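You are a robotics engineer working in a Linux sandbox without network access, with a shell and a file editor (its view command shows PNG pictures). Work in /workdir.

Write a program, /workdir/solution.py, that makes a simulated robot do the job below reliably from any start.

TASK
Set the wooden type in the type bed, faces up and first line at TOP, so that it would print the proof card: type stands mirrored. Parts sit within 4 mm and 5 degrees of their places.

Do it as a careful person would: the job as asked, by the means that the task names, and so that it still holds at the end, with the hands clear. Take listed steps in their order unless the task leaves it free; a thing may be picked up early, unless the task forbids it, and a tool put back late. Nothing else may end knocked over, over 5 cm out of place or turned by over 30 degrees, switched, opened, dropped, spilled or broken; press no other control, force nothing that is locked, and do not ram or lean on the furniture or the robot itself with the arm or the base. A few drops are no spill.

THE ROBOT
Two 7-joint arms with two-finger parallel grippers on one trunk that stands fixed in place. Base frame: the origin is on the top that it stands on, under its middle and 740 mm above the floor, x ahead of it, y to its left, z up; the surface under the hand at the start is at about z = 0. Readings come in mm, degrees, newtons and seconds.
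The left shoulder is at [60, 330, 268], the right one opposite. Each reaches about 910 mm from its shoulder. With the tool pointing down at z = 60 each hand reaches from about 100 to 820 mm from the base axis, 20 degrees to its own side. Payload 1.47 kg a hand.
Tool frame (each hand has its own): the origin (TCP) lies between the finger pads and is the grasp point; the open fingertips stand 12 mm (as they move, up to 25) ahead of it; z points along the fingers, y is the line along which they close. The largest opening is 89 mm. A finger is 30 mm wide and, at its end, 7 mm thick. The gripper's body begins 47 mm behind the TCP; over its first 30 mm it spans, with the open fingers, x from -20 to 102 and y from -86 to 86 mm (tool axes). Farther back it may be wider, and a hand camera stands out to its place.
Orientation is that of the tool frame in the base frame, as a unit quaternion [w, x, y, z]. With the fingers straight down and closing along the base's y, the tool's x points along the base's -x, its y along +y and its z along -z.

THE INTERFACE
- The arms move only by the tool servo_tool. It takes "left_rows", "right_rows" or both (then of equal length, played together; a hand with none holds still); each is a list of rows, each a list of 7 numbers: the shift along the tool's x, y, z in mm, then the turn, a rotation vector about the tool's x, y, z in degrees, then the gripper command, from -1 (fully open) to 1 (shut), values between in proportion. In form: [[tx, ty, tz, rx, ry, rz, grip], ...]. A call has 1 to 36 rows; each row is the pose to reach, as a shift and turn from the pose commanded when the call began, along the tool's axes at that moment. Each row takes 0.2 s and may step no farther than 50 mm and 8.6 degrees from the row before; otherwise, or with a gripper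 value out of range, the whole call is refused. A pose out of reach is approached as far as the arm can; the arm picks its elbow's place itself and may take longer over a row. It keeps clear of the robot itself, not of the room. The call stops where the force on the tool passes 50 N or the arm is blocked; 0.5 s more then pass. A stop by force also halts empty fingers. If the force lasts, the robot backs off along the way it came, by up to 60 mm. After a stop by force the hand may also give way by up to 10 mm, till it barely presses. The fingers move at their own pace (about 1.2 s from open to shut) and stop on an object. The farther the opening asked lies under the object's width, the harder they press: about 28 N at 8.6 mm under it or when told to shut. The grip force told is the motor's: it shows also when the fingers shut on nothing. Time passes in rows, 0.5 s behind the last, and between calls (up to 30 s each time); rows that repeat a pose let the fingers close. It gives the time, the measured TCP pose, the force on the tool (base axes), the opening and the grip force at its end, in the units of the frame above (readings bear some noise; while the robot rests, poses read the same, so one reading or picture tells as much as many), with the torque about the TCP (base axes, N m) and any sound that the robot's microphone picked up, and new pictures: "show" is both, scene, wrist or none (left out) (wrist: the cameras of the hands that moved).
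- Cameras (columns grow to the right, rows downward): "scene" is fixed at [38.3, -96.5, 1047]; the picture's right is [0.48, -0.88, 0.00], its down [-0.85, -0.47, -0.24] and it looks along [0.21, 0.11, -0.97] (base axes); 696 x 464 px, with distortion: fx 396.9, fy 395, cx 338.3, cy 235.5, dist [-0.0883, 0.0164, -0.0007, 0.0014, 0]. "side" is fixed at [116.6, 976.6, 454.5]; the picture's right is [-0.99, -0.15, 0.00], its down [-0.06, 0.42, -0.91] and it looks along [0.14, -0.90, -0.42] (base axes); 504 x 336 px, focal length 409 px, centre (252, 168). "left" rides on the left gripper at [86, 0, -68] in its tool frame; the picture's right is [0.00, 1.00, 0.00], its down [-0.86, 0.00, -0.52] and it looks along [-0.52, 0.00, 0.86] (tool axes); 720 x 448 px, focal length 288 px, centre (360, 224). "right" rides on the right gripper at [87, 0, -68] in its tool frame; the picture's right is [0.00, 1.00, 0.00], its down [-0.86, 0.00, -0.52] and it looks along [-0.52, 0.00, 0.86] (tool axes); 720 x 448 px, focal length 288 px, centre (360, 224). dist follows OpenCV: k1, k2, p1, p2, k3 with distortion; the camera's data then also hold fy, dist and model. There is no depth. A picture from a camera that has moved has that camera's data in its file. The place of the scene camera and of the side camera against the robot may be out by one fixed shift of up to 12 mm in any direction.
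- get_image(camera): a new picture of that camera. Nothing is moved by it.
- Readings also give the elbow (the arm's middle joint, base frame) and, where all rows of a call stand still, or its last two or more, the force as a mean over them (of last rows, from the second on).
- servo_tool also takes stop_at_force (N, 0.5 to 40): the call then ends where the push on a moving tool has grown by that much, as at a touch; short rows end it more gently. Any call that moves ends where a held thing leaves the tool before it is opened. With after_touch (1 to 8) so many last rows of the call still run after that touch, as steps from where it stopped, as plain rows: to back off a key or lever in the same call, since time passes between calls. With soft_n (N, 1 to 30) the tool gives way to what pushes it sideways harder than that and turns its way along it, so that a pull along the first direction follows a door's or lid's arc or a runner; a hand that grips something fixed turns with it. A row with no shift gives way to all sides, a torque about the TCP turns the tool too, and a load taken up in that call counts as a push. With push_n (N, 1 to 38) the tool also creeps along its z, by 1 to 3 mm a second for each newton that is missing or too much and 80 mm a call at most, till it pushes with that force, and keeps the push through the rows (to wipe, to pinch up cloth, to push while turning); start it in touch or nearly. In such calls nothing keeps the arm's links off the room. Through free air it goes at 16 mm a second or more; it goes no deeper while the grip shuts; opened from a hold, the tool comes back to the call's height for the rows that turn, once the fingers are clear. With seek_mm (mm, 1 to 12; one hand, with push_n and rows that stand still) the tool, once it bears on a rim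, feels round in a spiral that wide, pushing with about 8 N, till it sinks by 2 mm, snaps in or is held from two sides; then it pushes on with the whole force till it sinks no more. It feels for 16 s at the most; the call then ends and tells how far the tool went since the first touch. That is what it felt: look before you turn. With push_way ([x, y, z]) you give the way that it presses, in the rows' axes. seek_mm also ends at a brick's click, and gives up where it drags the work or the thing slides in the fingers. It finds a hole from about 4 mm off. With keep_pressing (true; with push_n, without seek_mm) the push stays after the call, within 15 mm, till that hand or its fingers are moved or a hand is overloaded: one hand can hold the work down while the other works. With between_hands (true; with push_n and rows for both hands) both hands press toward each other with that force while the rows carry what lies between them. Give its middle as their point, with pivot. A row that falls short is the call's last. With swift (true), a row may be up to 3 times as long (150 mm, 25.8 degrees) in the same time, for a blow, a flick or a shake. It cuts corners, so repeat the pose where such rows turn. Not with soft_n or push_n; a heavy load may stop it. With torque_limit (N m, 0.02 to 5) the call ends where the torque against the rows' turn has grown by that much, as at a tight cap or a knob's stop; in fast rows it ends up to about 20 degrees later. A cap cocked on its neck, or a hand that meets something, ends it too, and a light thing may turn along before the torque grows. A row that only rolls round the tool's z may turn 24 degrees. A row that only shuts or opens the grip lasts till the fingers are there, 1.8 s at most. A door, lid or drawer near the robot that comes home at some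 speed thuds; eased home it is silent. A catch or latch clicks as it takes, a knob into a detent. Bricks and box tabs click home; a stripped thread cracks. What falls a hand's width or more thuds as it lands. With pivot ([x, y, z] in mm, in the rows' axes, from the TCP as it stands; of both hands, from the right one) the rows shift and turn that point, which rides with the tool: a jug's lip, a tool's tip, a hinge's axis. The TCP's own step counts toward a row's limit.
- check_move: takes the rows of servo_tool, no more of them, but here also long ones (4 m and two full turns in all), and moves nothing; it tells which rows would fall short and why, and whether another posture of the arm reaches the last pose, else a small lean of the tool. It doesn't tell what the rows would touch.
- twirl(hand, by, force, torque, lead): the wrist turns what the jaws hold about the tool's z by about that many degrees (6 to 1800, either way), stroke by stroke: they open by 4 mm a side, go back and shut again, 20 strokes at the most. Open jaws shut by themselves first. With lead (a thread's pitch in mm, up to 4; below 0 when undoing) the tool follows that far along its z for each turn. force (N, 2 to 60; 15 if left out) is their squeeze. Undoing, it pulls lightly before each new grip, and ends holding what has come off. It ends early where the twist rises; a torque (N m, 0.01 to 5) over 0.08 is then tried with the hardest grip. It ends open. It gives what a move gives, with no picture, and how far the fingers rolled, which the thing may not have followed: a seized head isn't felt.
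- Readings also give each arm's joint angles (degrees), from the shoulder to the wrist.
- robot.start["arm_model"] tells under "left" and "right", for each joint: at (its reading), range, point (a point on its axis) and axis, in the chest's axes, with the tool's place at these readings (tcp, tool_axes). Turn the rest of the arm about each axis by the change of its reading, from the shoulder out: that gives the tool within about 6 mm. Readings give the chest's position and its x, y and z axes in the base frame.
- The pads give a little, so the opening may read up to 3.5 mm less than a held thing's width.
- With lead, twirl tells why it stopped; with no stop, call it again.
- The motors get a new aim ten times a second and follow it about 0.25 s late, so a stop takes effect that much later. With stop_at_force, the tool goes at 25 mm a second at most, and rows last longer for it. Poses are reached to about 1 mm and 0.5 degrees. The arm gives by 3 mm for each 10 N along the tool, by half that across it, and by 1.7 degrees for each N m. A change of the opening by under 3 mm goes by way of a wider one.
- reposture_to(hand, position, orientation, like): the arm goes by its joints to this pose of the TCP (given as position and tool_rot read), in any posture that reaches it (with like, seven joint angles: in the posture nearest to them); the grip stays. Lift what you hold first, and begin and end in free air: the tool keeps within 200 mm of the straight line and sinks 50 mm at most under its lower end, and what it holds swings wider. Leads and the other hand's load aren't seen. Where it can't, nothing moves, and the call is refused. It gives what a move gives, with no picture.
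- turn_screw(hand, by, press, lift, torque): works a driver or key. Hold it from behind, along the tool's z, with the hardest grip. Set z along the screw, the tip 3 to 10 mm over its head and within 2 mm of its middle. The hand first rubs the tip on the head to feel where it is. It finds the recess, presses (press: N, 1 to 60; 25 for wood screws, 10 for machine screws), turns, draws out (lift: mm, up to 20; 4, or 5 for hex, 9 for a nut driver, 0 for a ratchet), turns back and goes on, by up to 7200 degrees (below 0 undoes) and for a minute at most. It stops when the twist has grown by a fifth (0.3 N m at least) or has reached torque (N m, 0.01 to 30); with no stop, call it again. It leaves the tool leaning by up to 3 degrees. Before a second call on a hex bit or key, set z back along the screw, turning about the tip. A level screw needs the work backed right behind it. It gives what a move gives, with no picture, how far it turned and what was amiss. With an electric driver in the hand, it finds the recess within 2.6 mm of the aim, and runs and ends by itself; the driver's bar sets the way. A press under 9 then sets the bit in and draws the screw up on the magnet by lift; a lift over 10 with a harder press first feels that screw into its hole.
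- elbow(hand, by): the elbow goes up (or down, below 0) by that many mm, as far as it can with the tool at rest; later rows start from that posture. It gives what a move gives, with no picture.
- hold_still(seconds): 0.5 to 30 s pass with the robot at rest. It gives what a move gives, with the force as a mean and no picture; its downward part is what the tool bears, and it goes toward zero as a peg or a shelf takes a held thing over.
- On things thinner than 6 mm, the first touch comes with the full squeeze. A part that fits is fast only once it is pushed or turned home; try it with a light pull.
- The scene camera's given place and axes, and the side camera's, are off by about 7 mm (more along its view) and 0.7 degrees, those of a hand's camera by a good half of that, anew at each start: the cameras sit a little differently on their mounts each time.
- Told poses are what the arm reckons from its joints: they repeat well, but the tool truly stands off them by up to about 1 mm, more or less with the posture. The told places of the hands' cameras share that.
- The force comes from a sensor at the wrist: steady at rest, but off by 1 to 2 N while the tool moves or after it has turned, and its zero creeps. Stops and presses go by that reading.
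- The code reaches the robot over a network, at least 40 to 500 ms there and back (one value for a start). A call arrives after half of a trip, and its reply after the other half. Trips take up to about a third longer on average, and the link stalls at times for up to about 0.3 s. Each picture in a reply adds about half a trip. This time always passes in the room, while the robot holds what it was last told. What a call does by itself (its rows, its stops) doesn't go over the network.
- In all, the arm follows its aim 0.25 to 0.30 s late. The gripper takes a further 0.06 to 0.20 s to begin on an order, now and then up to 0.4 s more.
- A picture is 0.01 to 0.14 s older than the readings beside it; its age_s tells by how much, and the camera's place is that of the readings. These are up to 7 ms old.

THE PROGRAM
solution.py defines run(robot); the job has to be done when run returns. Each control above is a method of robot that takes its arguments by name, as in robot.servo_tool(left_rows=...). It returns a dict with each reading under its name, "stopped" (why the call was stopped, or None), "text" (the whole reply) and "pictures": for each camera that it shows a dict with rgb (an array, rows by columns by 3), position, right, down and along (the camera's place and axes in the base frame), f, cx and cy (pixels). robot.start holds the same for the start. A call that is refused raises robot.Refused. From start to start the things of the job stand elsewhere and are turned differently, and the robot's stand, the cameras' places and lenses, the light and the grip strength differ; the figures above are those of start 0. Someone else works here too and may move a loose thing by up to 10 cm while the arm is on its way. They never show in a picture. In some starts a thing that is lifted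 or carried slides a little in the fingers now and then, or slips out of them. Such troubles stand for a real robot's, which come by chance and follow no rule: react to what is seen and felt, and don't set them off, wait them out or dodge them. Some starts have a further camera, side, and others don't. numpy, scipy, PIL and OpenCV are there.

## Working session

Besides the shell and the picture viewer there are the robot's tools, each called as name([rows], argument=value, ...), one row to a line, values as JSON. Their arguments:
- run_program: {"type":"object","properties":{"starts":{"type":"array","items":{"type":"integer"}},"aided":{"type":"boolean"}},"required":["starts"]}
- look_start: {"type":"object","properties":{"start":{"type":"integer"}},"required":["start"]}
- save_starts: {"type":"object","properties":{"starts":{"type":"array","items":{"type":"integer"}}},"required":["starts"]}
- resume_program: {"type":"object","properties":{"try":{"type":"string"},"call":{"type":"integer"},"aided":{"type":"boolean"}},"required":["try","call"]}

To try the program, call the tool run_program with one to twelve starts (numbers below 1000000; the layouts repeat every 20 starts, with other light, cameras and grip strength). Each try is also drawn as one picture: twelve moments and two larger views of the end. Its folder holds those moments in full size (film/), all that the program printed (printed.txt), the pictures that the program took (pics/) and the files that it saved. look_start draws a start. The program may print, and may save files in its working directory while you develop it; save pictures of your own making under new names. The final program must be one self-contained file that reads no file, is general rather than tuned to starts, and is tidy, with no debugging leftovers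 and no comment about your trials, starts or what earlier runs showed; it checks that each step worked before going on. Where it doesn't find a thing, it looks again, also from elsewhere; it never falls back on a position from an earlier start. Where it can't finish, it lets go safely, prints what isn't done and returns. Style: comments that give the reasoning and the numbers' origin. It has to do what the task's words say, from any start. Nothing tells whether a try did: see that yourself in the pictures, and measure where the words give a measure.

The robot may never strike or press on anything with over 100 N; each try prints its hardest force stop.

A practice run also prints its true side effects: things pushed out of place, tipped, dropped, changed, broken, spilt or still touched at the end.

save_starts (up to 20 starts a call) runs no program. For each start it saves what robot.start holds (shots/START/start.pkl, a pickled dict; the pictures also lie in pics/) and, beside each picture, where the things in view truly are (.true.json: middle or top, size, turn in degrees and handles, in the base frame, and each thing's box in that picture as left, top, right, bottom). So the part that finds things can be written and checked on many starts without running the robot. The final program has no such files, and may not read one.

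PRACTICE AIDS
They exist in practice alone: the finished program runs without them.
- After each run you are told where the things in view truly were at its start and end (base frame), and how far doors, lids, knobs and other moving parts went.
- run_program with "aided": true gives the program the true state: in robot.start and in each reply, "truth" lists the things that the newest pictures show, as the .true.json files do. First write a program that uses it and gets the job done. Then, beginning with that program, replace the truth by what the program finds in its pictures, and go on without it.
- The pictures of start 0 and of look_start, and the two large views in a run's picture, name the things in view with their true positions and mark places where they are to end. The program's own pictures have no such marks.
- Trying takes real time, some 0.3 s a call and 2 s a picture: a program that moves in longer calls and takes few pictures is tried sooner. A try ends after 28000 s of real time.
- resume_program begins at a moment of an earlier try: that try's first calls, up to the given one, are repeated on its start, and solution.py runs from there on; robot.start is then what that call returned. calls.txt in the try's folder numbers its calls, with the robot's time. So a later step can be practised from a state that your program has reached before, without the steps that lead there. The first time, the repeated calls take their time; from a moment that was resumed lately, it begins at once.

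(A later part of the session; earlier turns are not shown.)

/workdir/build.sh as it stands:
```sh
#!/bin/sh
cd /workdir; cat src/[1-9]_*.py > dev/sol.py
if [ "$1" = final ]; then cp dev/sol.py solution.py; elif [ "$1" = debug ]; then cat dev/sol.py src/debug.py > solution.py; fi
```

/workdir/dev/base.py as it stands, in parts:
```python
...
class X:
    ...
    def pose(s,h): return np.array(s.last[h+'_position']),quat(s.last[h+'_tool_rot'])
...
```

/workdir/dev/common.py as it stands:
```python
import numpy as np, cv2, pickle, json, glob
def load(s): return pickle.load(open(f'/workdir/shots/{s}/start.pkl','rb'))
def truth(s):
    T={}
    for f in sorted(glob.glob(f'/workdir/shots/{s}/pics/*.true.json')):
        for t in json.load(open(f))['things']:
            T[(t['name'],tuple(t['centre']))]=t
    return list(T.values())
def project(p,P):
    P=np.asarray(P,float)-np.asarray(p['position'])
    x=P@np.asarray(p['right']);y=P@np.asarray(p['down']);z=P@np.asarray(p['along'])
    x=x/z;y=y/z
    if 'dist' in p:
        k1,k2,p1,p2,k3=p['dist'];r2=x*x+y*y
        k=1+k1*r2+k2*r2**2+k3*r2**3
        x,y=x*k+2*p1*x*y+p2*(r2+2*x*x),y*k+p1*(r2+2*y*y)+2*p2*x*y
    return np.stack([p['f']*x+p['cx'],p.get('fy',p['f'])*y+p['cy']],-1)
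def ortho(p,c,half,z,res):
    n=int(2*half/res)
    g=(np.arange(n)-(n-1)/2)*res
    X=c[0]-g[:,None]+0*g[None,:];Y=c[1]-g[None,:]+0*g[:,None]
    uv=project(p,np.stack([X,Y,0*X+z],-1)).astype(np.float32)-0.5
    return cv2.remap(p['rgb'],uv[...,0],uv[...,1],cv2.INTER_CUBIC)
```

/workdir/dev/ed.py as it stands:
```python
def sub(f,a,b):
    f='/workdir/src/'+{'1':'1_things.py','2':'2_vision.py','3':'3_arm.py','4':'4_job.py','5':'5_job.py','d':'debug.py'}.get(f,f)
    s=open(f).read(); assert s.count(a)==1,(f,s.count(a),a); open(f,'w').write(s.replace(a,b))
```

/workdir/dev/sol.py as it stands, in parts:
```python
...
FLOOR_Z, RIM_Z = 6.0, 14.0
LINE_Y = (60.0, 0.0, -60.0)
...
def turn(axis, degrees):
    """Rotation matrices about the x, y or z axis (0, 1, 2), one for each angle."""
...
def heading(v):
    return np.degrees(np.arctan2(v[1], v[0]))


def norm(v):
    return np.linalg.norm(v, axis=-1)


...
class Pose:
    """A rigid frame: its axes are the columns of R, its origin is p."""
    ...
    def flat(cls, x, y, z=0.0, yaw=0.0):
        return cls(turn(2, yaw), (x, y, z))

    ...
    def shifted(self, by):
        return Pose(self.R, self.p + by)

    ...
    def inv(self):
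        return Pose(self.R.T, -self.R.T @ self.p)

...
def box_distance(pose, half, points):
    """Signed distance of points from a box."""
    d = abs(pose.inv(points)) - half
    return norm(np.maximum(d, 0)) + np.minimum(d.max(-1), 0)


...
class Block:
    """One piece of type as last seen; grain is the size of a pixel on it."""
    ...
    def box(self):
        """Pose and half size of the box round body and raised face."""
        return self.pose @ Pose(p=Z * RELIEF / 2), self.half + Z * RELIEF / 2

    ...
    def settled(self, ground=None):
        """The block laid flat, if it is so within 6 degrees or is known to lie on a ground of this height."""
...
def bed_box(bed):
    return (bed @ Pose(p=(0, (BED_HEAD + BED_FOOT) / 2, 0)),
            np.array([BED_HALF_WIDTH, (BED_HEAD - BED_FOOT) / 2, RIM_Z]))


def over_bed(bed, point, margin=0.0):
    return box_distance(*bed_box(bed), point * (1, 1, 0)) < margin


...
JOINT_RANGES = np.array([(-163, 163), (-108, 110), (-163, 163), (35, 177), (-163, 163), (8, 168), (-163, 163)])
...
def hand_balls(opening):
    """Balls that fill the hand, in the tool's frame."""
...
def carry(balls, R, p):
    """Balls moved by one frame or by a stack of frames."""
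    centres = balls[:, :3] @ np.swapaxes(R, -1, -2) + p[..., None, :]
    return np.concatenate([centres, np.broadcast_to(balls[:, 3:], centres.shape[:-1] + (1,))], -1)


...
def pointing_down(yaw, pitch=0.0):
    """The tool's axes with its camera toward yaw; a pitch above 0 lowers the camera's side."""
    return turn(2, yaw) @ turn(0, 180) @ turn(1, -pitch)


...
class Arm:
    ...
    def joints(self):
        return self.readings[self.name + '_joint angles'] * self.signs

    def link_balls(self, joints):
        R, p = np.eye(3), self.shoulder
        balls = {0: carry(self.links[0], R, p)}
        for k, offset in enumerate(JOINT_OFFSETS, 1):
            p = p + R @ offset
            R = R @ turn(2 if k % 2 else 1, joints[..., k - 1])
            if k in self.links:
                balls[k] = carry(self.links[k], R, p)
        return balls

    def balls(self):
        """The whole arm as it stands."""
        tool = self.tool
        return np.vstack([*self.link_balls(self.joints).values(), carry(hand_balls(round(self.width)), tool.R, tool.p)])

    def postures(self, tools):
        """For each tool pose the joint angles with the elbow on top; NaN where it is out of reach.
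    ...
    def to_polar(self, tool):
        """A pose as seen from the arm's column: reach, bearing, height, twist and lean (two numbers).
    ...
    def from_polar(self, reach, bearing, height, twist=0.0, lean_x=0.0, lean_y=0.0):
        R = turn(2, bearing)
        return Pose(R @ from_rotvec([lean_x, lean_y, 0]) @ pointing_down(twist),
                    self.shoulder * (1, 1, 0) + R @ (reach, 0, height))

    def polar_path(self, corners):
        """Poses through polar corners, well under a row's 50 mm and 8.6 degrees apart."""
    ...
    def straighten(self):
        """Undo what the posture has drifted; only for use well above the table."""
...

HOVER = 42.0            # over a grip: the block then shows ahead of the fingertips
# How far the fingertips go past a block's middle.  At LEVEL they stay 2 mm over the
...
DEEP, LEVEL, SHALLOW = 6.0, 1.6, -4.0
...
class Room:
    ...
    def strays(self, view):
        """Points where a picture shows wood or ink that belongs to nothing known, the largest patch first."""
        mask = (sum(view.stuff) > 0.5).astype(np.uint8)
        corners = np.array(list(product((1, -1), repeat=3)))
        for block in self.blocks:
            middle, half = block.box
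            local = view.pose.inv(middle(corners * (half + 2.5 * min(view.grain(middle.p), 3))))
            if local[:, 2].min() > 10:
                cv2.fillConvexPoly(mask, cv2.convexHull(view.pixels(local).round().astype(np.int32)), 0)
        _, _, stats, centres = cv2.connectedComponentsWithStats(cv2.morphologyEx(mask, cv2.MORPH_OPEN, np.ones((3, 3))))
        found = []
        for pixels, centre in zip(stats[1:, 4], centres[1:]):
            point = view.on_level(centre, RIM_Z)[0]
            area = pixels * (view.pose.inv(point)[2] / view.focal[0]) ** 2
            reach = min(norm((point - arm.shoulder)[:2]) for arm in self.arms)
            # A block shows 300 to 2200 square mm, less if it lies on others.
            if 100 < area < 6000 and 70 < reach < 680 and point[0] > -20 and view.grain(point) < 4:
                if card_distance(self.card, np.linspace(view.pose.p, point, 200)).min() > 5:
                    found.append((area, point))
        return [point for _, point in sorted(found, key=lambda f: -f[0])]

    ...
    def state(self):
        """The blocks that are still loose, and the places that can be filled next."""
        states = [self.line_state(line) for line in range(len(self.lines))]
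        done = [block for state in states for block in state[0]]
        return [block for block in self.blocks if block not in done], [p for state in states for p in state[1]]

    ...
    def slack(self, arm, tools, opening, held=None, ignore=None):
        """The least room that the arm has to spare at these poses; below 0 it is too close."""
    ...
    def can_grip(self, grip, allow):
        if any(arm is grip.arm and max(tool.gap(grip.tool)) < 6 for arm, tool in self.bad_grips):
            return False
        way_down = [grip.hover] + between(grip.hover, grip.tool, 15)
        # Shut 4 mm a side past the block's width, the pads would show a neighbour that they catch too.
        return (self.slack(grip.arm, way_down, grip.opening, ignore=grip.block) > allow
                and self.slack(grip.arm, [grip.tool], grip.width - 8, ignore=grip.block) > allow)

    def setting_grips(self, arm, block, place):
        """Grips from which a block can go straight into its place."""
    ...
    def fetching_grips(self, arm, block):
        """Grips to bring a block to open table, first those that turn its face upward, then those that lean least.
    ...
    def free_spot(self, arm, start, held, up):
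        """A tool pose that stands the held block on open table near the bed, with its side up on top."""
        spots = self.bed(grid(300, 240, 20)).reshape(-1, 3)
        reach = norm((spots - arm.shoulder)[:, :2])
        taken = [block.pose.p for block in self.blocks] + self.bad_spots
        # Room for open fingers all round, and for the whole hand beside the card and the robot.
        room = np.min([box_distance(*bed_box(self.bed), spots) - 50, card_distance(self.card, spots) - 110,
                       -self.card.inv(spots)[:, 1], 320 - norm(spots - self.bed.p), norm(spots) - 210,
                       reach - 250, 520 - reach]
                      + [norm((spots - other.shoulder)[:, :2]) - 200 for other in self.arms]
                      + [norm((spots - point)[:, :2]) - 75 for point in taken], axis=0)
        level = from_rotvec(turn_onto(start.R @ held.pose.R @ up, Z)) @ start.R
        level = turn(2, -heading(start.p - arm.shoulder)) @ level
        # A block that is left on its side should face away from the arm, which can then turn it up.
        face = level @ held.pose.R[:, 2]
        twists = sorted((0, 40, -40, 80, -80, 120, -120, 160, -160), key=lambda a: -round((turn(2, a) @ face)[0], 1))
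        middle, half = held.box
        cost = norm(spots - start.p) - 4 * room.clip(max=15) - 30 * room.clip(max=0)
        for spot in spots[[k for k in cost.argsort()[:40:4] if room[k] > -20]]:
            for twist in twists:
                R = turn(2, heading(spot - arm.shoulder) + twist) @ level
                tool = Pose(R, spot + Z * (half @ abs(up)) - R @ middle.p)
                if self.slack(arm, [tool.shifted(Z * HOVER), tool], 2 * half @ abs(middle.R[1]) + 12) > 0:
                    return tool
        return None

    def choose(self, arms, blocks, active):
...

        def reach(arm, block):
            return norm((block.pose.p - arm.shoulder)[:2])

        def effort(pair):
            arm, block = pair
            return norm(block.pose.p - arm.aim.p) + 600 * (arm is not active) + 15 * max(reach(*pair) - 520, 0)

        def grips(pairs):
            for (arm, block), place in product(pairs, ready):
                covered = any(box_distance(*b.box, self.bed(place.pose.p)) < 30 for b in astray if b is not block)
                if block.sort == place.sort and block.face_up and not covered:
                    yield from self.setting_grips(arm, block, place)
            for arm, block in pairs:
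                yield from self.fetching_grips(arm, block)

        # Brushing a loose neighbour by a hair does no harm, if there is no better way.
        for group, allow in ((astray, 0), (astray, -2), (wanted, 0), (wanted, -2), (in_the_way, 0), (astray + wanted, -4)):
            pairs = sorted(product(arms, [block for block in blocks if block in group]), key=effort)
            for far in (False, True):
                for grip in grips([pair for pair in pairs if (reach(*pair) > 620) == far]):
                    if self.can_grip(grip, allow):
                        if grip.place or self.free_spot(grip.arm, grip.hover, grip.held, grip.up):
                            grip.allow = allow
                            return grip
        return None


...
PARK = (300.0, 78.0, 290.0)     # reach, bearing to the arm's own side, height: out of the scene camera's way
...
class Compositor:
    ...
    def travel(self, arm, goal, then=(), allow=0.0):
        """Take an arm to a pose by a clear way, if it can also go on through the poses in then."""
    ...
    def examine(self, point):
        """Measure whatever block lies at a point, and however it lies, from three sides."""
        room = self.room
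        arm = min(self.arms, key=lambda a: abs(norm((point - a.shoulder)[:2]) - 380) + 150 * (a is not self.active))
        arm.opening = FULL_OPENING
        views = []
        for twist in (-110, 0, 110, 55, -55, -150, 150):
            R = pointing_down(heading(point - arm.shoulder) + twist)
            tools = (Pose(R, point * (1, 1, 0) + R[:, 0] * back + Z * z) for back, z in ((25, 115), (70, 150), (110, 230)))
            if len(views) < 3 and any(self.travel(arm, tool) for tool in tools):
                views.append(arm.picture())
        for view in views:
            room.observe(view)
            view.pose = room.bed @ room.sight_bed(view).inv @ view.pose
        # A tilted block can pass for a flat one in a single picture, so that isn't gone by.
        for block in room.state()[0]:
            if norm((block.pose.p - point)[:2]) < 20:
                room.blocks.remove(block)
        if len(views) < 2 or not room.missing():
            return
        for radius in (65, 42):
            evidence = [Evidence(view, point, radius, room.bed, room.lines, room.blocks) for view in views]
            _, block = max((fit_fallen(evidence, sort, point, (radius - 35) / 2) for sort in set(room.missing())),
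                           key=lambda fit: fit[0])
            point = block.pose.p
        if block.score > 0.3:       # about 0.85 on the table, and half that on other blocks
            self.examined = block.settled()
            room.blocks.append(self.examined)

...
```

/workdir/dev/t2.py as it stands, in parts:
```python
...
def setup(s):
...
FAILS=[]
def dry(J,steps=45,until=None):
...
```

```bash
cd /workdir/dev; python - <<'E'
from ed import sub
sub('4',"""            over_a, over_b = a.copy(), b.copy()
            over_a[2] = over_b[2] = max(a[2], b[2], min(a[2], b[2]) + rise)
""","""            over_a, over_b = a.copy(), b.copy()
            over_a[2], over_b[2] = np.maximum((a[2], b[2]), min(a[2], b[2]) + rise)
""")
sub('4',"""            if abs(twists[1]) < 156 and not np.isnan(twists[0]):
                grips.append""","""            if abs(twists[1]) < 156 and not np.isnan(twists[0]) and arm.within_range(joints[1]):
                grips.append""")
sub('4',"""            twists = arm.postures([grip.tool, home])[:, 6]
""","""            joints = arm.postures([grip.tool, home])
            twists = joints[:, 6]
""")
sub('4',"""        if not ((joints > JOINT_RANGES[:, 0]) & (joints < JOINT_RANGES[:, 1])).all():
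            return -99.0
        if len(tools) > 1 and abs(np.diff(joints[:, 6])).max() > 180:
            return -99.0
""","""        if not within_range(joints) or (abs(np.diff(joints[:, 6])) > 180).any():
            return -99.0
""")
sub('4',"""            twists = joints[:, 6]
            # Tilting the block into the slot takes a few more degrees of the wrist.
            if abs(twists[1]) < 156 and not np.isnan(twists[0]) and arm.within_range(joints[1]):
                grips.append(((-depth, -play, abs(twists[0] - twists[1])), grip))
""","""            # Tilting the block into the slot takes a few more degrees of the wrist.
            if within_range(joints) and abs(joints[1, 6]) < 156:
                grips.append(((-depth, -play, np.ptp(joints[:, 6])), grip))
""")
sub('3',"""def beads(""","""def within_range(joints):
    return ((joints > JOINT_RANGES[:, 0]) & (joints < JOINT_RANGES[:, 1])).all()


def beads(""")
E
cd ..; ./build.sh; cd dev; python - <<'E'
from common import load
d=load(0)
print([ (j['range']) for j in d['arm_model']['right']['joints']] if 'joints' in d['arm_model']['right'] else d['arm_model']['right'])
E
time python t2.py
```

```text
{'at': [27.57, 6.11, 10.92, 94.27, -1.23, 79.76, -141.22], 'range': [[-175.0, 175.0], [-116.0, 118.0], [-175.0, 175.0], [-3.0, 181.0], [-175.0, 175.0], [-95.0, 178.0], [-175.0, 175.0]], 'point': [[60.0, -330.0, 0.0], [60.0, -330.0, 0.0], [87.6, -315.6, 291.4], [128.5, -283.0, 285.9], [403.5, -65.2, 301.1], [403.5, -65.2, 301.1], [462.9, -17.9, 204.0]], 'axis': [[0.0, 0.0, 1.0], [-0.4629, 0.8864, 0.0], [0.0943, 0.0493, 0.9943], [-0.6214, 0.7832, 0.0202], [0.7686, 0.6144, -0.1783], [-0.6245, 0.781, -0.001], [0.0002, -0.0012, -1.0]], 'slides': [False, False, False, False, False, False, False], 'tcp': [462.9, -18.0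, 54.2], 'tool_axes': [[-1.0, 0.0023, -0.0002], [0.0023, 1.0, -0.0012], [0.0002, -0.0012, -1.0]]}
0 2s 20 lR~ rA(12>12u) lR(12>12u) lE(22>22u) l*(22>22u) rT(30>30u)
1 1s 19 rT(22>22u) rT(12>12u) lR(12>12u) lW(22>22u)
2 1s 16 lF~ lC(12>12u)
3 1s 19 l*(12>12u) lH(22>22u) lT(0>0u) rA(12>12u)
4 2s 20 rC(30>30u) lE(0>0u) l*(0>0u) lH(22>22u) lW(12>12u)
5 1s 17 rT(30>30u) lE(12>12u)
6 1s 20 rF~ rH(22>22u) rT(30>30u) lT(12>12u) lR(12>12u) rA(12>12u)
7 1s 19 lT(30>30u) lI(12>12u) lC(30>30u) lT(22>22u)
8 1s 18 lH(0>0u) rI(12>12u) lW(30>30u)
9 1s 18 rT~ rT(30>30u) rI(22>22u) lR(0>0u)
10 1s 19 lR(12>12u) lH(22>22u) rT(12>12u) lW(22>22u)
11 1s 19 l*(22>22u) lH(12>12u) lI(12>12u) rA(12>12u)
12 8s 45 rH(0>0u) rH(0>0u) rH(0>0u) rH(0>0u) rH(0>0u) rH(0>0u) rH(0>0u) rH(0>0u) rH(0>0u) rH(0>0u) rH(0>0u) rH(0>0u) rH(0>0u) rH(0>0u) rH(0>0u) rH(0>0u) rH(0>0u) rH(0>0u) rH(0>0u) rH(0>0u) rH(0>0u) rH(0>0u) rH(0>0u) rH(0>0u) rH(0>0u) rH(1>1u) rH(1>1u) rH(2>2u) rH(3>3u) rH(6>6u) rH(10>10u) rH(18>18u) rH(30>30u) rH(50>50u) rH(0>0u)!R1 rH(0>0u)!R1 rH(0>0u)!R1 rH(0>0u)!R1 rH(0>0u)!R1 rH(0>0u)!R1 rH(0>0u)!R1 rH(0>0u)!R1 rH(0>0u)!R1
13 1s 18 lH(22>22u) lA(22>22u) lI(12>12u)
14 1s 18 l*(22>22u) lA(30>30u) rA(12>12u)
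15 1s 19 rT~ rC(22>22u) rH(0>0u) rT(12>12u) rH(22>22u)
16 1s 16 rC(22>22u)
17 1s 18 rH(12>12u) rA(12>12u) rT(12>12u)
18 1s 17 rI(30>30u) lF(12>12u)
19 1s 19 l*(12>12u) lH(22>22u) rF(12>12u) rA(22>22u)
('right', array([420.,  68.,  61.,   4.,   0.,  -0.]), array([420.,  68.,  72.,  94.,   0.,  -0.]))
('right', array([420.,  68.,  72.,  94.,   0.,  -0.]), array([420.,  68.,  72.,  94.,   0.,  -0.]))
('right', array([420.,  68.,  72.,  94.,   0.,  -0.]), array([420.,  68.,  72.,  94.,   0.,  -0.]))
('right', array([420.,  68.,  72.,  94.,   0.,  -0.]), array([420.,  68.,  72.,  94.,   0.,  -0.]))
('right', array([420.,  68.,  72.,  94.,   0.,  -0.]), array([420.,  68.,  72.,  94.,   0.,  -0.]))
('right', array([420.,  68.,  72.,  94.,   0.,  -0.]), array([420.,  68.,  72.,  94.,   0.,  -0.]))
('right', array([420.,  68.,  72.,  94.,   0.,  -0.]), array([420.,  68.,  72.,  94.,   0.,  -0.]))
('right', array([420.,  68.,  72.,  94.,   0.,  -0.]), array([420.,  68.,  72.,  94.,   0.,  -0.]))
('right', array([420.,  68.,  72.,  94.,   0.,  -0.]), array([420.,  68.,  72.,  94.,   0.,  -0.]))
real	0m31.806s
user	0m31.634s
sys	0m0.169s
```

```bash
cd /workdir/dev; python - <<'E'
from ed import sub
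sub('4',"""        for spot in spots[[k for k in cost.argsort()[:40:4] if room[k] > -20]]:
            for twist in twists:
                R = turn(2, heading(spot - arm.shoulder) + twist) @ level
                tool = Pose(R, spot + Z * (half @ abs(up)) - R @ middle.p)
                if self.slack(arm, [tool.shifted(Z * HOVER), tool], 2 * half @ abs(middle.R[1]) + 12) > 0:
                    return tool
        return None
""","""        places = [place for place in self.state()[1] if place.sort == held.sort and up[2] > 0]
        clear = []
        for spot, twist in product(spots[[k for k in cost.argsort() if room[k] > -20][:100:4]], twists):
            R = turn(2, heading(spot - arm.shoulder) + twist) @ level
            tool = Pose(R, spot + Z * (half @ abs(up)) - R @ middle.p)
            if self.slack(arm, [tool.shifted(Z * HOVER), tool], 2 * half @ abs(middle.R[1]) + 12) > 0:
                # If the block is wanted next, some arm has to be able to set it from there.
                setters = [a for a in self.arms if a.distance(spot) < FAR - 20]
                block = Block(held.sort, tool @ held.pose)
                if not places or any(self.setting_grips(a, block, place) for a, place in product(setters, places)):
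                    return tool
                clear.append(tool)
        return clear[0] if clear else None
""")
sub('4',"""        reach = norm((spots - arm.shoulder)[:, :2])
        taken""","""        taken""")
sub('4',"""                       reach - 250, 520 - reach]
                      + [norm((spots - other.shoulder)[:, :2]) - 200 for other in self.arms]""","""                       arm.distance(spots) - 250, 520 - arm.distance(spots)]
                      + [other.distance(spots) - 200 for other in self.arms]""")
sub('4',"""        def reach(arm, block):
            return norm((block.pose.p - arm.shoulder)[:2])

        def effort(pair):
            arm, block = pair
            return norm(block.pose.p - arm.aim.p) + 600 * (arm is not active) + 15 * max(reach(*pair) - 520, 0)
""","""        def effort(pair):
            arm, point = pair[0], pair[1].pose.p
            return norm(point - arm.aim.p) + 600 * (arm is not active) + 15 * max(arm.distance(point) - 520, 0)
""")
sub('4',"grips([pair for pair in pairs if (reach(*pair) > 620) == far])","grips([(arm, b) for arm, b in pairs if (arm.distance(b.pose.p) > FAR) == far])")
sub('4',"min(norm((point - arm.shoulder)[:2]) for arm in self.arms)","min(arm.distance(point) for arm in self.arms)")
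sub('5',"abs(norm((point - a.shoulder)[:2]) - 380)","abs(a.distance(point) - 380)")
sub('4',"""HOVER = 42.0 ""","""FAR = 620.0             # from its column the arm is nearly straight, and less sure
HOVER = 42.0 """)
sub('3',"""    def link_balls(self, joints):""","""    def distance(self, points):
        \"\"\"How far points lie from the arm's column.\"\"\"
        return norm((points - self.shoulder)[..., :2])

    def link_balls(self, joints):""")
E
cd ..; ./build.sh; cd dev; time python t2.py
```

```text
0 2s 20 lR~ rA(12>12u) lR(12>12u) lE(22>22u) l*(22>22u) rT(30>30u)
1 1s 19 rT(22>22u) rT(12>12u) lR(12>12u) lW(22>22u)
2 1s 16 lF~ lC(12>12u)
3 1s 19 l*(12>12u) lH(22>22u) lT(0>0u) rA(12>12u)
4 1s 20 rC(30>30u) lE(0>0u) l*(0>0u) lH(22>22u) lW(12>12u)
5 1s 17 rT(30>30u) lE(12>12u)
6 2s 20 rF~ rH(22>22u) rT(30>30u) lT(12>12u) lR(12>12u) rA(12>12u)
7 1s 19 lT(30>30u) lI(12>12u) lC(30>30u) lT(22>22u)
8 1s 18 lH(0>0u) rI(12>12u) lW(30>30u)
9 1s 18 rT~ rT(30>30u) rI(22>22u) lR(0>0u)
10 1s 19 lR(12>12u) lH(22>22u) rT(12>12u) lW(22>22u)
11 1s 19 l*(22>22u) lH(12>12u) lI(12>12u) rA(12>12u)
12 13s 45 rH(0>0u) rH(0>0u) rH(0>0u) rH(0>0u) rH(0>0u) rH(0>0u) rH(0>0u) rH(0>0u) rH(0>0u) rH(0>0u) rH(0>0u) rH(0>0u) rH(0>0u) rH(0>0u) rH(0>0u) rH(0>0u) rH(0>0u) rH(0>0u) rH(0>0u) rH(0>0u) rH(0>0u) rH(0>0u) rH(0>0u) rH(0>0u) rH(0>0u) rH(1>1u) rH(1>1u) rH(2>2u) rH(3>3u) rH(6>6u) rH(10>10u) rH(18>18u) rH(30>30u) rH(50>50u) rH(0>0u)!R1 rH(0>0u)!R1 rH(0>0u)!R1 rH(0>0u)!R1 rH(0>0u)!R1 rH(0>0u)!R1 rH(0>0u)!R1 rH(0>0u)!R1 rH(0>0u)!R1
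13 1s 18 lH(22>22u) lA(22>22u) lI(12>12u)
14 1s 18 l*(22>22u) lA(30>30u) rA(12>12u)
15 1s 19 rT~ rC(22>22u) rH(0>0u) rT(12>12u) rH(22>22u)
16 1s 16 rC(22>22u)
17 1s 18 rH(12>12u) rA(12>12u) rT(12>12u)
18 1s 17 rI(30>30u) lF(12>12u)
19 1s 19 l*(12>12u) lH(22>22u) rF(12>12u) rA(22>22u)
('right', array([420.,  68.,  61.,  24.,   0.,  -0.]), array([420.,  68.,  72., -66.,   0.,  -0.]))
('right', array([420.,  68.,  72., -66.,   0.,  -0.]), array([420.,  68.,  72., -66.,   0.,  -0.]))
('right', array([420.,  68.,  72., -66.,   0.,  -0.]), array([420.,  68.,  72., -66.,   0.,  -0.]))
('right', array([420.,  68.,  72., -66.,   0.,  -0.]), array([420.,  68.,  72., -66.,   0.,  -0.]))
('right', array([420.,  68.,  72., -66.,   0.,  -0.]), array([420.,  68.,  72., -66.,   0.,  -0.]))
('right', array([420.,  68.,  72., -66.,   0.,  -0.]), array([420.,  68.,  72., -66.,   0.,  -0.]))
('right', array([420.,  68.,  72., -66.,   0.,  -0.]), array([420.,  68.,  72., -66.,   0.,  -0.]))
('right', array([420.,  68.,  72., -66.,   0.,  -0.]), array([420.,  68.,  72., -66.,   0.,  -0.]))
('right', array([420.,  68.,  72., -66.,   0.,  -0.]), array([420.,  68.,  72., -66.,   0.,  -0.]))
real	0m37.775s
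user	0m37.445s
sys	0m0.183s
```

```bash
cd /workdir/dev; cat > t6.py <<'E'
from t2 import *
J=setup(12);R=J.room
ok,out=dry(J,steps=4);print(out)
print(R.bed.p,R.bed.yaw,R.card.p,R.card.yaw)
loose,ready=R.state()
print([(b.sort,b.pose.p[:2]) for b in loose])
for p in ready:
  print(p.sort,p.line,R.bed(p.pose.p))
  if p.sort=='H':
    for a in J.arms:
      print(a.name,a.postures([Pose(pointing_down(R.bed.yaw+k),R.bed(p.pose.p)+Z*22) for k in (0,180)]))
import matplotlib
E
python t6.py
```

```text
['rT', 'rF', 'rH(0>0u)', 'rH(0>0u)']
[ 270. -122.    0.] -91.99999999999999 [ 483. -130.    0.] -84.0
[('C', array([  84., -196.])), ('R', array([482., 111.])), ('A', array([ 425., -511.])), ('T', array([242., 344.])), ('W', array([405., 202.])), ('I', array([ 396., -406.])), ('T', array([   3., -421.])), ('*', array([164., 260.])), ('H', array([ 267., -420.])), ('E', array([  84., -131.])), ('A', array([ 92., 151.])), ('R', array([414., 124.])), ('H', array([216.,  59.]))]
C 0 [ 328. -186.   17.]
* 1 [272. -60.  17.]
T 2 [212. -57.  17.]
H 2 [ 208. -182.   17.]
left [[ -74.   27.    0.  114.    0.   39.   18.]
 [ -74.   27.    0.  114.    0.   39. -162.]]
right [[  45.  -30.    0. -179.   -2.   29.  138.]
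 [  45.  -30.    0. -179.   -2.   29.  -42.]]Traceback (most recent call last):
  File "/workdir/dev/t6.py", line 12, in <module>
    import matplotlib
ModuleNotFoundError: No module named 'matplotlib'
```

```bash
cd /workdir/dev; python - <<'E'
from ed import sub
sub('5',"""PARK = (300.0, 78.0, 290.0)     # reach, bearing to the arm's own side, height: out of the scene camera's way
""","")
sub('5',"""        reach, bearing, height = PARK
        goal = arm.from_polar(reach, arm.side * bearing, height)
        self.active = arm
        if not self.travel(arm, goal):""","""        self.active = arm
        if not self.travel(arm, arm.rest):""")
sub('5',"arm.polar_path([here, up, arm.to_polar(goal)])","arm.polar_path([here, up, arm.to_polar(arm.rest)])")
sub('5',"""        arm.straighten()
        self.active = None""","""        arm.straighten()
        arm.parked = arm.balls()
        self.active = None""")
sub('3',"""        self.held = None                # the block""","""        self.rest = self.from_polar(300, 78 * self.side, 290)       # out of the scene camera's way
        self.parked = self.balls()      # where it stands while the other arm works
        self.held = None                # the block""")
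sub('4',"other.balls()) - 20","other.parked) - 20")
E
sed -i 's/^def park(a): .*/def park(a): put(a,a.rest,89);a.parked=a.balls()/' t2.py
cd ..; ./build.sh; cd dev; time python t2.py
```

```text
0 2s 20 lR~ lE(22>22u) l*(22>22u) lR(12>12u) rT(30>30u) rA(12>12u)
1 1s 19 rT(22>22u) rT(12>12u) lR(12>12u) lW(22>22u)
2 1s 16 lF~ lC(12>12u)
3 1s 19 l*(12>12u) lH(22>22u) lT(0>0u) rA(12>12u)
4 1s 20 rC(30>30u) lE(0>0u) l*(0>0u) lH(22>22u) lW(12>12u)
5 1s 17 rT(30>30u) lE(12>12u)
6 1s 20 rF~ rH(22>22u) rT(30>30u) lT(12>12u) lR(12>12u) rA(12>12u)
7 1s 19 lT(30>30u) lI(12>12u) lC(30>30u) lT(22>22u)
8 1s 17 lH(0>0u) lW(30>30u)
9 1s 18 rT~ rT(30>30u) rI(22>22u) lR(0>0u)
10 1s 18 lH(22>22u) rT(12>12u) lW(22>22u)
11 1s 19 l*(22>22u) lH(12>12u) lI(12>12u) rA(12>12u)
12 2s 22 rH(0>0u) lC(12>12u) rT(30>30u) rA(0>0u) l*(30>30u) rH(12>12u) lT(12>12u)
13 1s 18 lH(22>22u) lA(22>22u) lI(12>12u)
14 1s 18 l*(22>22u) lA(30>30u) rA(12>12u)
15 1s 19 rT~ rC(22>22u) rH(0>0u) rT(12>12u) rH(22>22u)
16 1s 16 rC(22>22u)
17 1s 18 rH(12>12u) rA(12>12u) rT(12>12u)
18 1s 17 rI(30>30u) lF(12>12u)
19 1s 19 l*(12>12u) lH(22>22u) rF(12>12u) rA(22>22u)
real	0m24.577s
user	0m24.377s
sys	0m0.216s
```

```bash
cd /workdir/dev; cat > t7.py <<'E'
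# dry run with one block toppled: on the table, on the bed's rim, in a slot
from t2 import *
rng=np.random.default_rng(int(sys.argv[1]))
Q=Rotation.create_group('O').as_matrix()
bad=0
for trial in range(int(sys.argv[2])):
    s=rng.integers(20);J=setup(s);R=J.room
    dry(J,steps=rng.integers(1,14))
    loose=R.state()[0];b=loose[rng.integers(len(loose))];R.blocks.remove(b)
    where=rng.choice(['table','rim','slot'])
    for k in range(200):
        q=Q[rng.integers(24)]
        if where=='slot':
            yaw=R.bed.yaw;p=R.bed([rng.uniform(-60,60),rng.choice(LINE_Y),0]);g=FLOOR_Z
        elif where=='rim':
            yaw=rng.uniform(0,360);p=R.bed([rng.uniform(-90,90),rng.uniform(-90,100),0]);g=RIM_Z
        else:
            yaw=rng.uniform(0,360);p=b.pose.p+(R.bed.p-b.pose.p)*rng.uniform(0,1);g=0.
        n=Block(b.sort,Pose(turn(2,yaw)@q,p),1).settled(g)
        pts=n.box[0](np.array(list(product((-1,0,1),repeat=3)))*n.box[1])
        if where=='table' and box_distance(*bed_box(R.bed),pts).min()<0: continue
        if where=='slot' and abs((R.bed.inv(pts)-R.bed.inv(p))[:,1]).max()>19: continue
        if all(box_distance(*o.box,pts).min()>0 for o in R.blocks): break
    else: continue
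    R.blocks.append(n);t=time.time();FAILS.clear()
    ok,out=dry(J,steps=8,until=lambda:all(x.face_up and not over_bed(R.bed,x.pose.p) for x in R.state()[0]))
    bad+=not ok or len(out)>=8
    print(s,where,n.sort,n.pose.R[2].round(),f'{time.time()-t:.0f}s','OK ' if ok and len(out)<8 else 'BAD',' '.join(out)[:150])
print('bad',bad)
E
time python t7.py 0 45
```

```text
17 table E [ 0. -1.  0.] 5s BAD rE(0>0s) rE(0>0s) rE(0>0s) rE(0>0s) rE(0>0s) rE(0>0s) rE(0>0s) rE(0>0s)
7 table A [ 0. -1.  0.] 4s BAD lA(0>0s) lA(0>0s) lA(0>0s) lA(0>0s) lA(0>0s) lA(0>0s) lA(0>0s) lA(0>0s)
9 table I [-1.  0.  0.] 4s BAD rI(22>22s) rI(0>0s) rI(0>0s) rI(0>0s) rI(0>0s) rI(0>0s) rI(0>0s) rI(0>0s)
4 rim E [-1.  0.  0.] 4s BAD lE(0>0s) lE(0>0s) lE(0>0s) lE(0>0s) lE(0>0s) lE(0>0s) lE(0>0s) lE(0>0s)
19 table T [ 0.  0. -1.] 4s BAD rT(53>37s)~ rT(0>0s) rT(0>0s) rT(0>0s) rT(0>0s) rT(0>0s) rT(0>0s) rT(0>0s)
7 rim R [ 0.  0. -1.] 5s BAD lR(37>53s) lR(0>0s) lR(0>0s) lR(0>0s) lR(0>0s) lR(0>0s) lR(0>0s) lR(0>0s)
12 rim H [1. 0. 0.] 0s OK  rH(37>53u)
5 slot E [ 0. -1.  0.] 0s BAD rE(0>0s) rE(0>0s) rE(0>0s) rE(0>0s) rE(0>0s) rE(0>0s) rE(0>0s) rE(0>0s)
6 slot A [0. 0. 1.] 0s OK  rA(0>0u)
8 rim H [0. 0. 1.] 0s OK  lH~
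2 table R [-1.  0.  0.] 4s BAD lR(0>0s) lR(0>0s) lR(0>0s) lR(0>0s) lR(0>0s) lR(0>0s) lR(0>0s) lR(0>0s)
9 rim T [ 0. -1.  0.] 3s BAD rT(0>0s) rT(0>0s) rT(0>0s) rT(0>0s) rT(0>0s) rT(0>0s) rT(0>0s) rT(0>0s)
19 slot A [0. 0. 1.] 0s OK  rA(0>0u)
18 rim A [0. 1. 0.] 0s OK  rA(37>53u)
14 table R [ 0.  0. -1.] 2s BAD rR(53>37s) rR(0>0s) rR(0>0s) rR(0>0s) rR(0>0s) rR(0>0s) rR(0>0s) rR(0>0s)
14 table A [1. 0. 0.] 5s BAD rA(0>0s) rA(0>0s) rA(0>0s) rA(0>0s) rA(0>0s) rA(0>0s) rA(0>0s) rA(0>0s)
13 slot T [0. 1. 0.] 0s OK  lT(37>53u)
8 slot T [ 0. -1.  0.] 0s OK  lT(37>53u)
19 table E [ 0.  0. -1.] 6s BAD rE(53>37s) rE(0>0s) rE(0>0s) rE(0>0s) rE(0>0s) rE(0>0s) rE(0>0s) rE(0>0s)
18 slot H [-1.  0.  0.] 0s OK  lH(30>60u)
19 rim F [0. 0. 1.] 0s OK  lF
14 slot * [1. 0. 0.] 0s OK  l*(37>53u)
15 slot H [0. 0. 1.] 0s OK  
13 slot I [ 0.  0. -1.] 2s BAD lI(0>0d) lI(53>37s) lI(0>0s) lI(0>0s) lI(0>0s) lI(0>0s) lI(0>0s) lI(0>0s)
6 slot T [0. 1. 0.] 4s BAD rT(0>0s) rT(0>0s) rT(0>0s) rT(0>0s) rT(0>0s) rT(0>0s) rT(0>0s) rT(0>0s)
4 slot W [-1.  0.  0.] 7s BAD lW(0>0s) lW(0>0s) lW(0>0s) lW(0>0s) lW(0>0s) lW(0>0s) lW(0>0s) lW(0>0s)
11 table T [0. 0. 1.] 0s OK  
17 rim E [-1.  0.  0.] 0s OK  lE(37>53u)
10 rim W [ 0. -1.  0.] 1s OK  lW(37>53u)
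3 slot H [1. 0. 0.] 0s OK  lH(37>53u)
6 rim E [0. 1. 0.] 0s OK  rE(37>53u)
12 slot W [ 0.  0. -1.] 15s BAD rW(37>53s) rW(0>0s) rW(0>0s) rW(0>0s) rW(0>0s) rW(0>0s) rW(0>0s) rW(0>0s)
15 table H [ 0. -1.  0.] 5s BAD rH(0>0s) rH(0>0s) rH(0>0s) rH(0>0s) rH(0>0s) rH(0>0s) rH(0>0s) rH(0>0s)
12 rim R [0. 1. 0.] 0s OK  lR(30>60u)
6 slot T [ 0. -1.  0.] 4s BAD rT(0>0s) rT(0>0s) rT(0>0s) rT(0>0s) rT(0>0s) rT(0>0s) rT(0>0s) rT(0>0s)
9 table I [ 0. -1.  0.] 4s BAD rI(22>22s) rI(0>0s) rI(0>0s) rI(0>0s) rI(0>0s) rI(0>0s) rI(0>0s) rI(0>0s)
3 rim W [0. 0. 1.] 0s OK  lW(0>0u)
14 slot W [1. 0. 0.] 1s BAD lW(0>0s) lW(0>0s) lW(0>0s) lW(0>0s) lW(0>0s) lW(0>0s) lW(0>0s) lW(0>0s)
7 slot I [ 0. -1.  0.] 3s BAD lI(0>0s) lI(0>0s) lI(0>0s) lI(0>0s) lI(0>0s) lI(0>0s) lI(0>0s) lI(0>0s)
16 slot A [1. 0. 0.] 0s OK  lA(30>60u)
16 rim A [ 0. -1.  0.] 0s OK  rA(37>53u)
18 slot W [1. 0. 0.] 0s OK  lW(37>53u)
9 rim R [0. 1. 0.] 0s OK  rR(37>53u)
19 rim * [-1.  0.  0.] 0s OK  l*(30>60u)
0 slot I [0. 1. 0.] 0s OK  lI(37>53u)
bad 21
real	1m54.864s
user	1m54.872s
sys	0m0.152s
```

```bash
cd /workdir/dev; cat > t8.py <<'E'
from t2 import *
np.set_printoptions(precision=1)
J=setup(17);R=J.room;R.blocks=[];R.bed=Pose.flat(330,-130,0,-90);a=J.arms[0]
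for sort,rot in (('E',turn(0,-90)),('E',turn(1,90)),('I',turn(1,90))):
  for yaw in (0,90,180,270):
    b=Block(sort,Pose(turn(2,yaw)@rot,(400,330,0)),1).settled(0.);R.blocks=[b]
    print(sort,'face',b.pose.R[:,2])
    for g in R.fetching_grips(a,b):
        if g.up[2]>0 and g.opening-g.width>11:
            hb=carry(hand_balls(round(g.opening)),g.tool.R,g.tool.p);k=(hb[:,2]-hb[:,3]).argmin()
            print('   pitch %.0f'%np.degrees(np.arcsin(-g.tool.R[2,0])),'slack %.1f'%R.slack(a,[g.tool],g.opening,ignore=b),'low %.1f'%(hb[k,2]-hb[k,3]),hand_balls(round(g.opening))[k],a.postures([g.tool])[0].round(),bool(R.free_spot(a,g.hover,g.held,g.up)))
E
python t8.py | awk 'NR<=52'
```

```text
E face [0. 1. 0.]
   pitch 37 slack 13.5 low 14.3 [11.5 22.5 20.8  3.5] [ 20.   9.   0. 145. -46.  51. -33.] False
   pitch 37 slack 17.9 low 18.7 [11.5 22.5 20.8  3.5] [ 20.   8.   0. 145. -46.  52. -33.] False
   pitch -53 slack 13.4 low 14.2 [-11.5  22.5  20.8   3.5] [ 29.  19.   0. 138. -48.  64. 156.] False
   pitch -53 slack 17.8 low 18.6 [-11.5  22.5  20.8   3.5] [ 29.  18.   0. 138. -49.  65. 156.] False
   pitch 30 slack 13.4 low 14.2 [11.5 22.5 20.8  3.5] [ 15.   5.   0. 148. -43.  44. -39.] False
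   pitch 30 slack 17.8 low 18.6 [11.5 22.5 20.8  3.5] [ 15.   4.   0. 148. -43.  45. -39.] False
E face [-1.  0.  0.]
   pitch 37 slack -99.0 low 14.3 [11.5 22.5 20.8  3.5] [   0.   12.    0.  179.    0.  -48. -180.] False
   pitch 37 slack -99.0 low 18.7 [11.5 22.5 20.8  3.5] [   0.   10.    0.  180.    0.  -47. -180.] False
   pitch -53 slack -99.0 low 14.2 [-11.5  22.5  20.8   3.5] [  0.  44.   0. 175.   0. -92.   0.] False
   pitch -53 slack -99.0 low 18.6 [-11.5  22.5  20.8   3.5] [  0.  43.   0. 176.   0. -91.   0.] False
   pitch 30 slack -99.0 low 14.2 [11.5 22.5 20.8  3.5] [   0.    2.    0.  178.    0.  -30. -180.] False
   pitch 30 slack -99.0 low 18.6 [11.5 22.5 20.8  3.5] [   0.   -0.    0.  178.    0.  -28. -180.] False
E face [-0. -1.  0.]
   pitch 37 slack 13.5 low 14.3 [11.5 22.5 20.8  3.5] [-20.   9.   0. 145.  46.  51.  33.] False
   pitch 37 slack 17.9 low 18.7 [11.5 22.5 20.8  3.5] [-20.   8.   0. 145.  46.  52.  33.] False
   pitch -53 slack 13.4 low 14.2 [-11.5  22.5  20.8   3.5] [ -29.   19.    0.  138.   48.   64. -156.] False
   pitch -53 slack 17.8 low 18.6 [-11.5  22.5  20.8   3.5] [ -29.   18.    0.  138.   49.   65. -156.] False
   pitch 30 slack 13.4 low 14.2 [11.5 22.5 20.8  3.5] [-15.   5.   0. 148.  43.  44.  39.] False
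   pitch 30 slack 17.8 low 18.6 [11.5 22.5 20.8  3.5] [-15.   4.   0. 148.  43.  45.  39.] False
E face [ 1. -0.  0.]
   pitch 37 slack 13.5 low 14.3 [11.5 22.5 20.8  3.5] [  0.  25.   0. 118.   0.  74.   0.] False
   pitch 37 slack 17.9 low 18.7 [11.5 22.5 20.8  3.5] [  0.  24.   0. 118.   0.  74.   0.] False
   pitch -53 slack -99.0 low 14.2 [-11.5  22.5  20.8   3.5] [   0.   39.    0.  101.    0.   93. -180.] False
   pitch -53 slack -99.0 low 18.6 [-11.5  22.5  20.8   3.5] [   0.   38.    0.  101.    0.   93. -180.] False
   pitch 30 slack 13.4 low 14.2 [11.5 22.5 20.8  3.5] [  0.  19.   0. 126.   0.  65.   0.] False
   pitch 30 slack 17.8 low 18.6 [11.5 22.5 20.8  3.5] [  0.  18.   0. 126.   0.  66.   0.] False
E face [1. 0. 0.]
   pitch -53 slack -99.0 low 9.2 [-11.5  28.   19.6   3.5] [   0.   40.    0.  101.   -0.   92. -180.] False
   pitch -53 slack -99.0 low 13.6 [-11.5  28.   19.6   3.5] [   0.   39.    0.  101.   -0.   93. -180.] False
   pitch 37 slack 8.6 low 9.4 [11.5 28.  19.6  3.5] [  0.  25.   0. 119.   0.  73.   0.] False
   pitch 37 slack 13.0 low 13.8 [11.5 28.  19.6  3.5] [  0.  25.   0. 118.   0.  74.   0.] False
   pitch 30 slack 8.6 low 9.4 [11.5 28.  19.6  3.5] [  0.  20.   0. 126.   0.  64.   0.] False
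   pitch 30 slack 13.0 low 13.8 [11.5 28.  19.6  3.5] [  0.  19.   0. 126.   0.  65.   0.] False
E face [0. 1. 0.]
   pitch -53 slack 8.4 low 9.2 [-11.5  28.   19.6   3.5] [ 28.  20.   0. 137. -52.  67. 159.] False
   pitch -53 slack 12.8 low 13.6 [-11.5  28.   19.6   3.5] [ 28.  19.   0. 137. -52.  68. 159.] False
   pitch 37 slack 8.6 low 9.4 [11.5 28.  19.6  3.5] [ 20.  10.   0. 145. -45.  49. -33.] False
   pitch 37 slack 13.0 low 13.8 [11.5 28.  19.6  3.5] [ 20.   9.   0. 145. -46.  50. -33.] False
   pitch 30 slack 8.6 low 9.4 [11.5 28.  19.6  3.5] [ 15.   6.   0. 148. -42.  43. -39.] False
   pitch 30 slack 13.0 low 13.8 [11.5 28.  19.6  3.5] [ 15.   5.   0. 148. -43.  44. -39.] False
E face [-1.  0.  0.]
   pitch -53 slack -99.0 low 9.2 [-11.5  28.   19.6   3.5] [  0.  46.   0. 174.   0. -93.   0.] False
   pitch -53 slack -99.0 low 13.6 [-11.5  28.   19.6   3.5] [  0.  45.   0. 175.   0. -92.   0.] False
   pitch 37 slack -99.0 low 9.4 [11.5 28.  19.6  3.5] [   0.   15.    0.  179.    0.  -50. -180.] False
   pitch 37 slack -99.0 low 13.8 [11.5 28.  19.6  3.5] [   0.   13.    0.  179.    0.  -49. -180.] False
   pitch 30 slack -99.0 low 9.4 [11.5 28.  19.6  3.5] [   0.    4.    0.  177.    0.  -32. -180.] False
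   pitch 30 slack -99.0 low 13.8 [11.5 28.  19.6  3.5] [   0.    2.    0.  178.    0.  -30. -180.] False
E face [-0. -1.  0.]
   pitch -53 slack 8.4 low 9.2 [-11.5  28.   19.6   3.5] [ -28.   20.    0.  137.   52.   67. -159.] False
   pitch -53 slack 12.8 low 13.6 [-11.5  28.   19.6   3.5] [ -28.   19.    0.  137.   52.   68. -159.] False
```

```bash
cd /workdir/dev; python - <<'E'
from ed import sub
sub('4',"""            for shift, depth, play in product((0, 9, -9) if over_bed(self.bed, block.pose.p) else (0,),
                                              (DEEP, LEVEL, SHALLOW) if abs(pitch) < 15 else (DEEP, LEVEL), (6, 3.5)):
""","""            shifts = (0, 9, -9) if over_bed(self.bed, block.pose.p, 15) else (0,)
            if up is not top:       # the fingers' other corner will lead, and has to stay off the table
                shifts = (10 * np.sign(pitch),)
            depths = (DEEP, LEVEL, SHALLOW) if abs(pitch) < 15 else (DEEP, LEVEL)
            for shift, depth, play in product(shifts, depths, (6, 3.5)):
""")
E
cd ..; ./build.sh; cd dev; time python t7.py 0 60
```

```text
17 table E [ 0. -1.  0.] 0s OK  rE(0>0s) rE(37>53u)
7 table A [ 0. -1.  0.] 0s OK  lA(0>0s) lA(37>53u)
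9 table I [-1.  0.  0.] 0s OK  rI(22>22s) rI(37>53u)
4 rim E [-1.  0.  0.] 0s OK  lE(0>0s) lE(37>53u)
19 table T [ 0.  0. -1.] 0s OK  rT(53>37s)~ rT(53>37u)
7 rim R [ 0.  0. -1.] 0s OK  lR(37>53s) lR(37>53u)
12 rim H [1. 0. 0.] 0s OK  rH(37>53u)
5 slot E [ 0. -1.  0.] 0s BAD rE(0>0s) rE(0>0s) rE(0>0s) rE(0>0s) rE(0>0s) rE(0>0s) rE(0>0s) rE(0>0s)
6 slot A [0. 0. 1.] 0s OK  rA(0>0u)
8 rim H [0. 0. 1.] 0s OK  lH~
2 table R [-1.  0.  0.] 0s OK  lR(37>53u)
9 rim T [ 0. -1.  0.] 0s OK  rT(0>0s) rT(37>53u)
19 slot A [0. 0. 1.] 0s OK  rA(0>0u)
18 rim A [0. 1. 0.] 0s OK  rA(37>53u)
14 table R [ 0.  0. -1.] 0s OK  rR(37>53s) rR(37>53u)
14 table A [1. 0. 0.] 0s OK  rA(37>53u)
13 slot T [0. 1. 0.] 0s OK  lT(37>53u)
8 slot T [ 0. -1.  0.] 0s OK  lT(37>53u)
19 table E [ 0.  0. -1.] 0s OK  rE(53>37s) rE(0>0s) rE(53>37u)
18 slot H [-1.  0.  0.] 0s OK  lH(30>60u)
19 rim F [0. 0. 1.] 0s OK  lF
14 slot * [1. 0. 0.] 0s OK  l*(37>53u)
15 slot H [0. 0. 1.] 0s OK  
13 slot I [ 0.  0. -1.] 1s BAD lI(37>53s) lI(0>0s) lI(0>0s) lI(0>0s) lI(0>0s) lI(0>0s) lI(0>0s) lI(0>0s)
6 slot T [0. 1. 0.] 0s OK  rT(0>0s) rT(37>53u)
4 slot W [-1.  0.  0.] 0s OK  lW(0>0s) lW(37>53u)
11 table T [0. 0. 1.] 0s OK  
17 rim E [-1.  0.  0.] 0s OK  lE(37>53u)
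10 rim W [ 0. -1.  0.] 0s OK  lW(37>53u)
3 slot H [1. 0. 0.] 0s OK  lH(37>53u)
6 rim E [0. 1. 0.] 0s OK  rE(37>53u)
12 slot W [ 0.  0. -1.] 0s OK  rW(37>53s) rW(53>37u)
15 table H [ 0. -1.  0.] 0s OK  rH(37>53u)~
12 rim R [0. 1. 0.] 0s OK  lR(30>60u)
6 slot T [ 0. -1.  0.] 0s OK  rT(0>0s) rT(37>53u)
9 table I [ 0. -1.  0.] 0s OK  rI(22>22s) rI(37>53u)
3 rim W [0. 0. 1.] 0s OK  lW(0>0u)
14 slot W [1. 0. 0.] 0s BAD lW(0>0s) lW(0>0s) lW(0>0s) lW(0>0s) lW(0>0s) lW(0>0s) lW(0>0s) lW(0>0s)
7 slot I [ 0. -1.  0.] 0s OK  lI(0>0s) lI(37>53u)
16 slot A [1. 0. 0.] 0s OK  lA(30>60u)
16 rim A [ 0. -1.  0.] 0s OK  rA(37>53u)
18 slot W [1. 0. 0.] 0s OK  lW(37>53u)
9 rim R [0. 1. 0.] 0s OK  rR(37>53u)
19 rim * [-1.  0.  0.] 0s OK  l*(30>60u)
0 slot I [0. 1. 0.] 0s OK  lI(37>53u)
14 rim T [0. 1. 0.] 0s OK  lT(37>53u)
3 slot E [1. 0. 0.] 0s OK  rE(37>53u)
5 rim F [ 0. -1.  0.] 0s OK  lF(37>53u)
7 rim W [ 0.  0. -1.] 0s OK  lW(37>53s) lW(37>53u)
3 slot A [0. 1. 0.] 0s OK  lA(53>37u)
8 rim T [0. 0. 1.] 0s OK  lT~
16 rim A [ 0.  0. -1.] 0s OK  rA(37>53s) rA(37>53u)
8 table A [ 0.  0. -1.] 0s OK  lA(37>53s) lA(0>0s) lA(37>53u)
7 table A [-1.  0.  0.] 0s OK  lA(53>37u)
16 slot R [ 0. -1.  0.] 0s OK  rR(37>53u)
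10 slot I [0. 0. 1.] 0s OK  lI(0>0u)
14 table I [-1.  0.  0.] 0s OK  rI(0>0s) rI(37>53u)
5 rim I [0. 1. 0.] 0s OK  lI(37>53u)
4 rim W [0. 0. 1.] 0s OK  rW(0>0u)
19 rim I [0. 1. 0.] 0s OK  rI(53>37u)
bad 3
real	0m28.708s
user	0m28.680s
sys	0m0.196s
```

```bash
cd /workdir/dev; python - <<'E'
from ed import sub
sub('4',"""        places = [place for place in self.state()[1] if place.sort == held.sort and up[2] > 0]
""","")
sub('4',"""                # If the block is wanted next, some arm has to be able to set it from there.
                setters = [a for a in self.arms if a.distance(spot) < FAR - 20]
                block = Block(held.sort, tool @ held.pose)
                if not places or any(self.setting_grips(a, block, place) for a, place in product(setters, places)):
                    return tool
""","""                if self.leads_on(Block(held.sort, tool @ held.pose), up):
                    return tool
""")
sub('4',"""    def free_spot(self""","""    def leads_on(self, block, up):
        \"\"\"Whether some arm could go on with a block that stood so: turn it further, or set it if it is wanted next.\"\"\"
        arms = [arm for arm in self.arms if arm.distance(block.pose.p) < FAR - 20]
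        places = [place for place in self.state()[1] if place.sort == block.sort]
        if not block.face_up:
            grips = (grip for arm in arms for grip in self.fetching_grips(arm, block) if grip.up[2] > up[2])
        elif places:
            grips = (grip for arm, place in product(arms, places) for grip in self.setting_grips(arm, block, place))
        else:
            return True
        return any(self.can_grip(grip, 0) for grip in grips)

    def free_spot(self""")
E
cd ..; ./build.sh; cd dev; time python t7.py 0 60 | grep -v OK;  python t7.py 1 100 | grep -v OK; python t2.py
```

```text
bad 0
bad 0
0 2s 20 lR~ lE(22>22u) l*(22>22u) lR(12>12u) rT(30>30u) rA(12>12u)
1 1s 19 rT(22>22u) rT(12>12u) lR(12>12u) lW(22>22u)
2 1s 16 lF~ lC(12>12u)
3 1s 19 l*(12>12u) lH(22>22u) lT(0>0u) rA(12>12u)
4 1s 20 rC(30>30u) lE(0>0u) l*(0>0u) lH(22>22u) lW(12>12u)
5 1s 17 rT(30>30u) lE(12>12u)
6 1s 20 rF~ rH(22>22u) rT(30>30u) lT(12>12u) lR(12>12u) rA(12>12u)
7 1s 19 lT(30>30u) lI(12>12u) lC(30>30u) lT(22>22u)
8 1s 17 lH(0>0u) lW(30>30u)
9 1s 18 rT~ rT(30>30u) rI(22>22u) lR(0>0u)
10 1s 18 lH(22>22u) rT(12>12u) lW(22>22u)
11 1s 19 l*(22>22u) lH(12>12u) lI(12>12u) rA(12>12u)
12 2s 22 rH(0>0u) lC(12>12u) rT(30>30u) rA(0>0u) l*(30>30u) rH(12>12u) lT(12>12u)
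13 1s 18 lH(22>22u) lA(22>22u) lI(12>12u)
14 1s 18 l*(22>22u) lA(30>30u) rA(12>12u)
15 1s 19 rT~ rC(22>22u) rH(0>0u) rT(12>12u) rH(22>22u)
16 1s 16 rC(22>22u)
17 1s 18 rH(12>12u) rA(12>12u) rT(12>12u)
18 1s 17 rI(30>30u) lF(12>12u)
19 1s 19 l*(12>12u) lH(22>22u) rF(12>12u) rA(22>22u)
real	0m28.298s
user	0m28.257s
sys	0m0.132s
```

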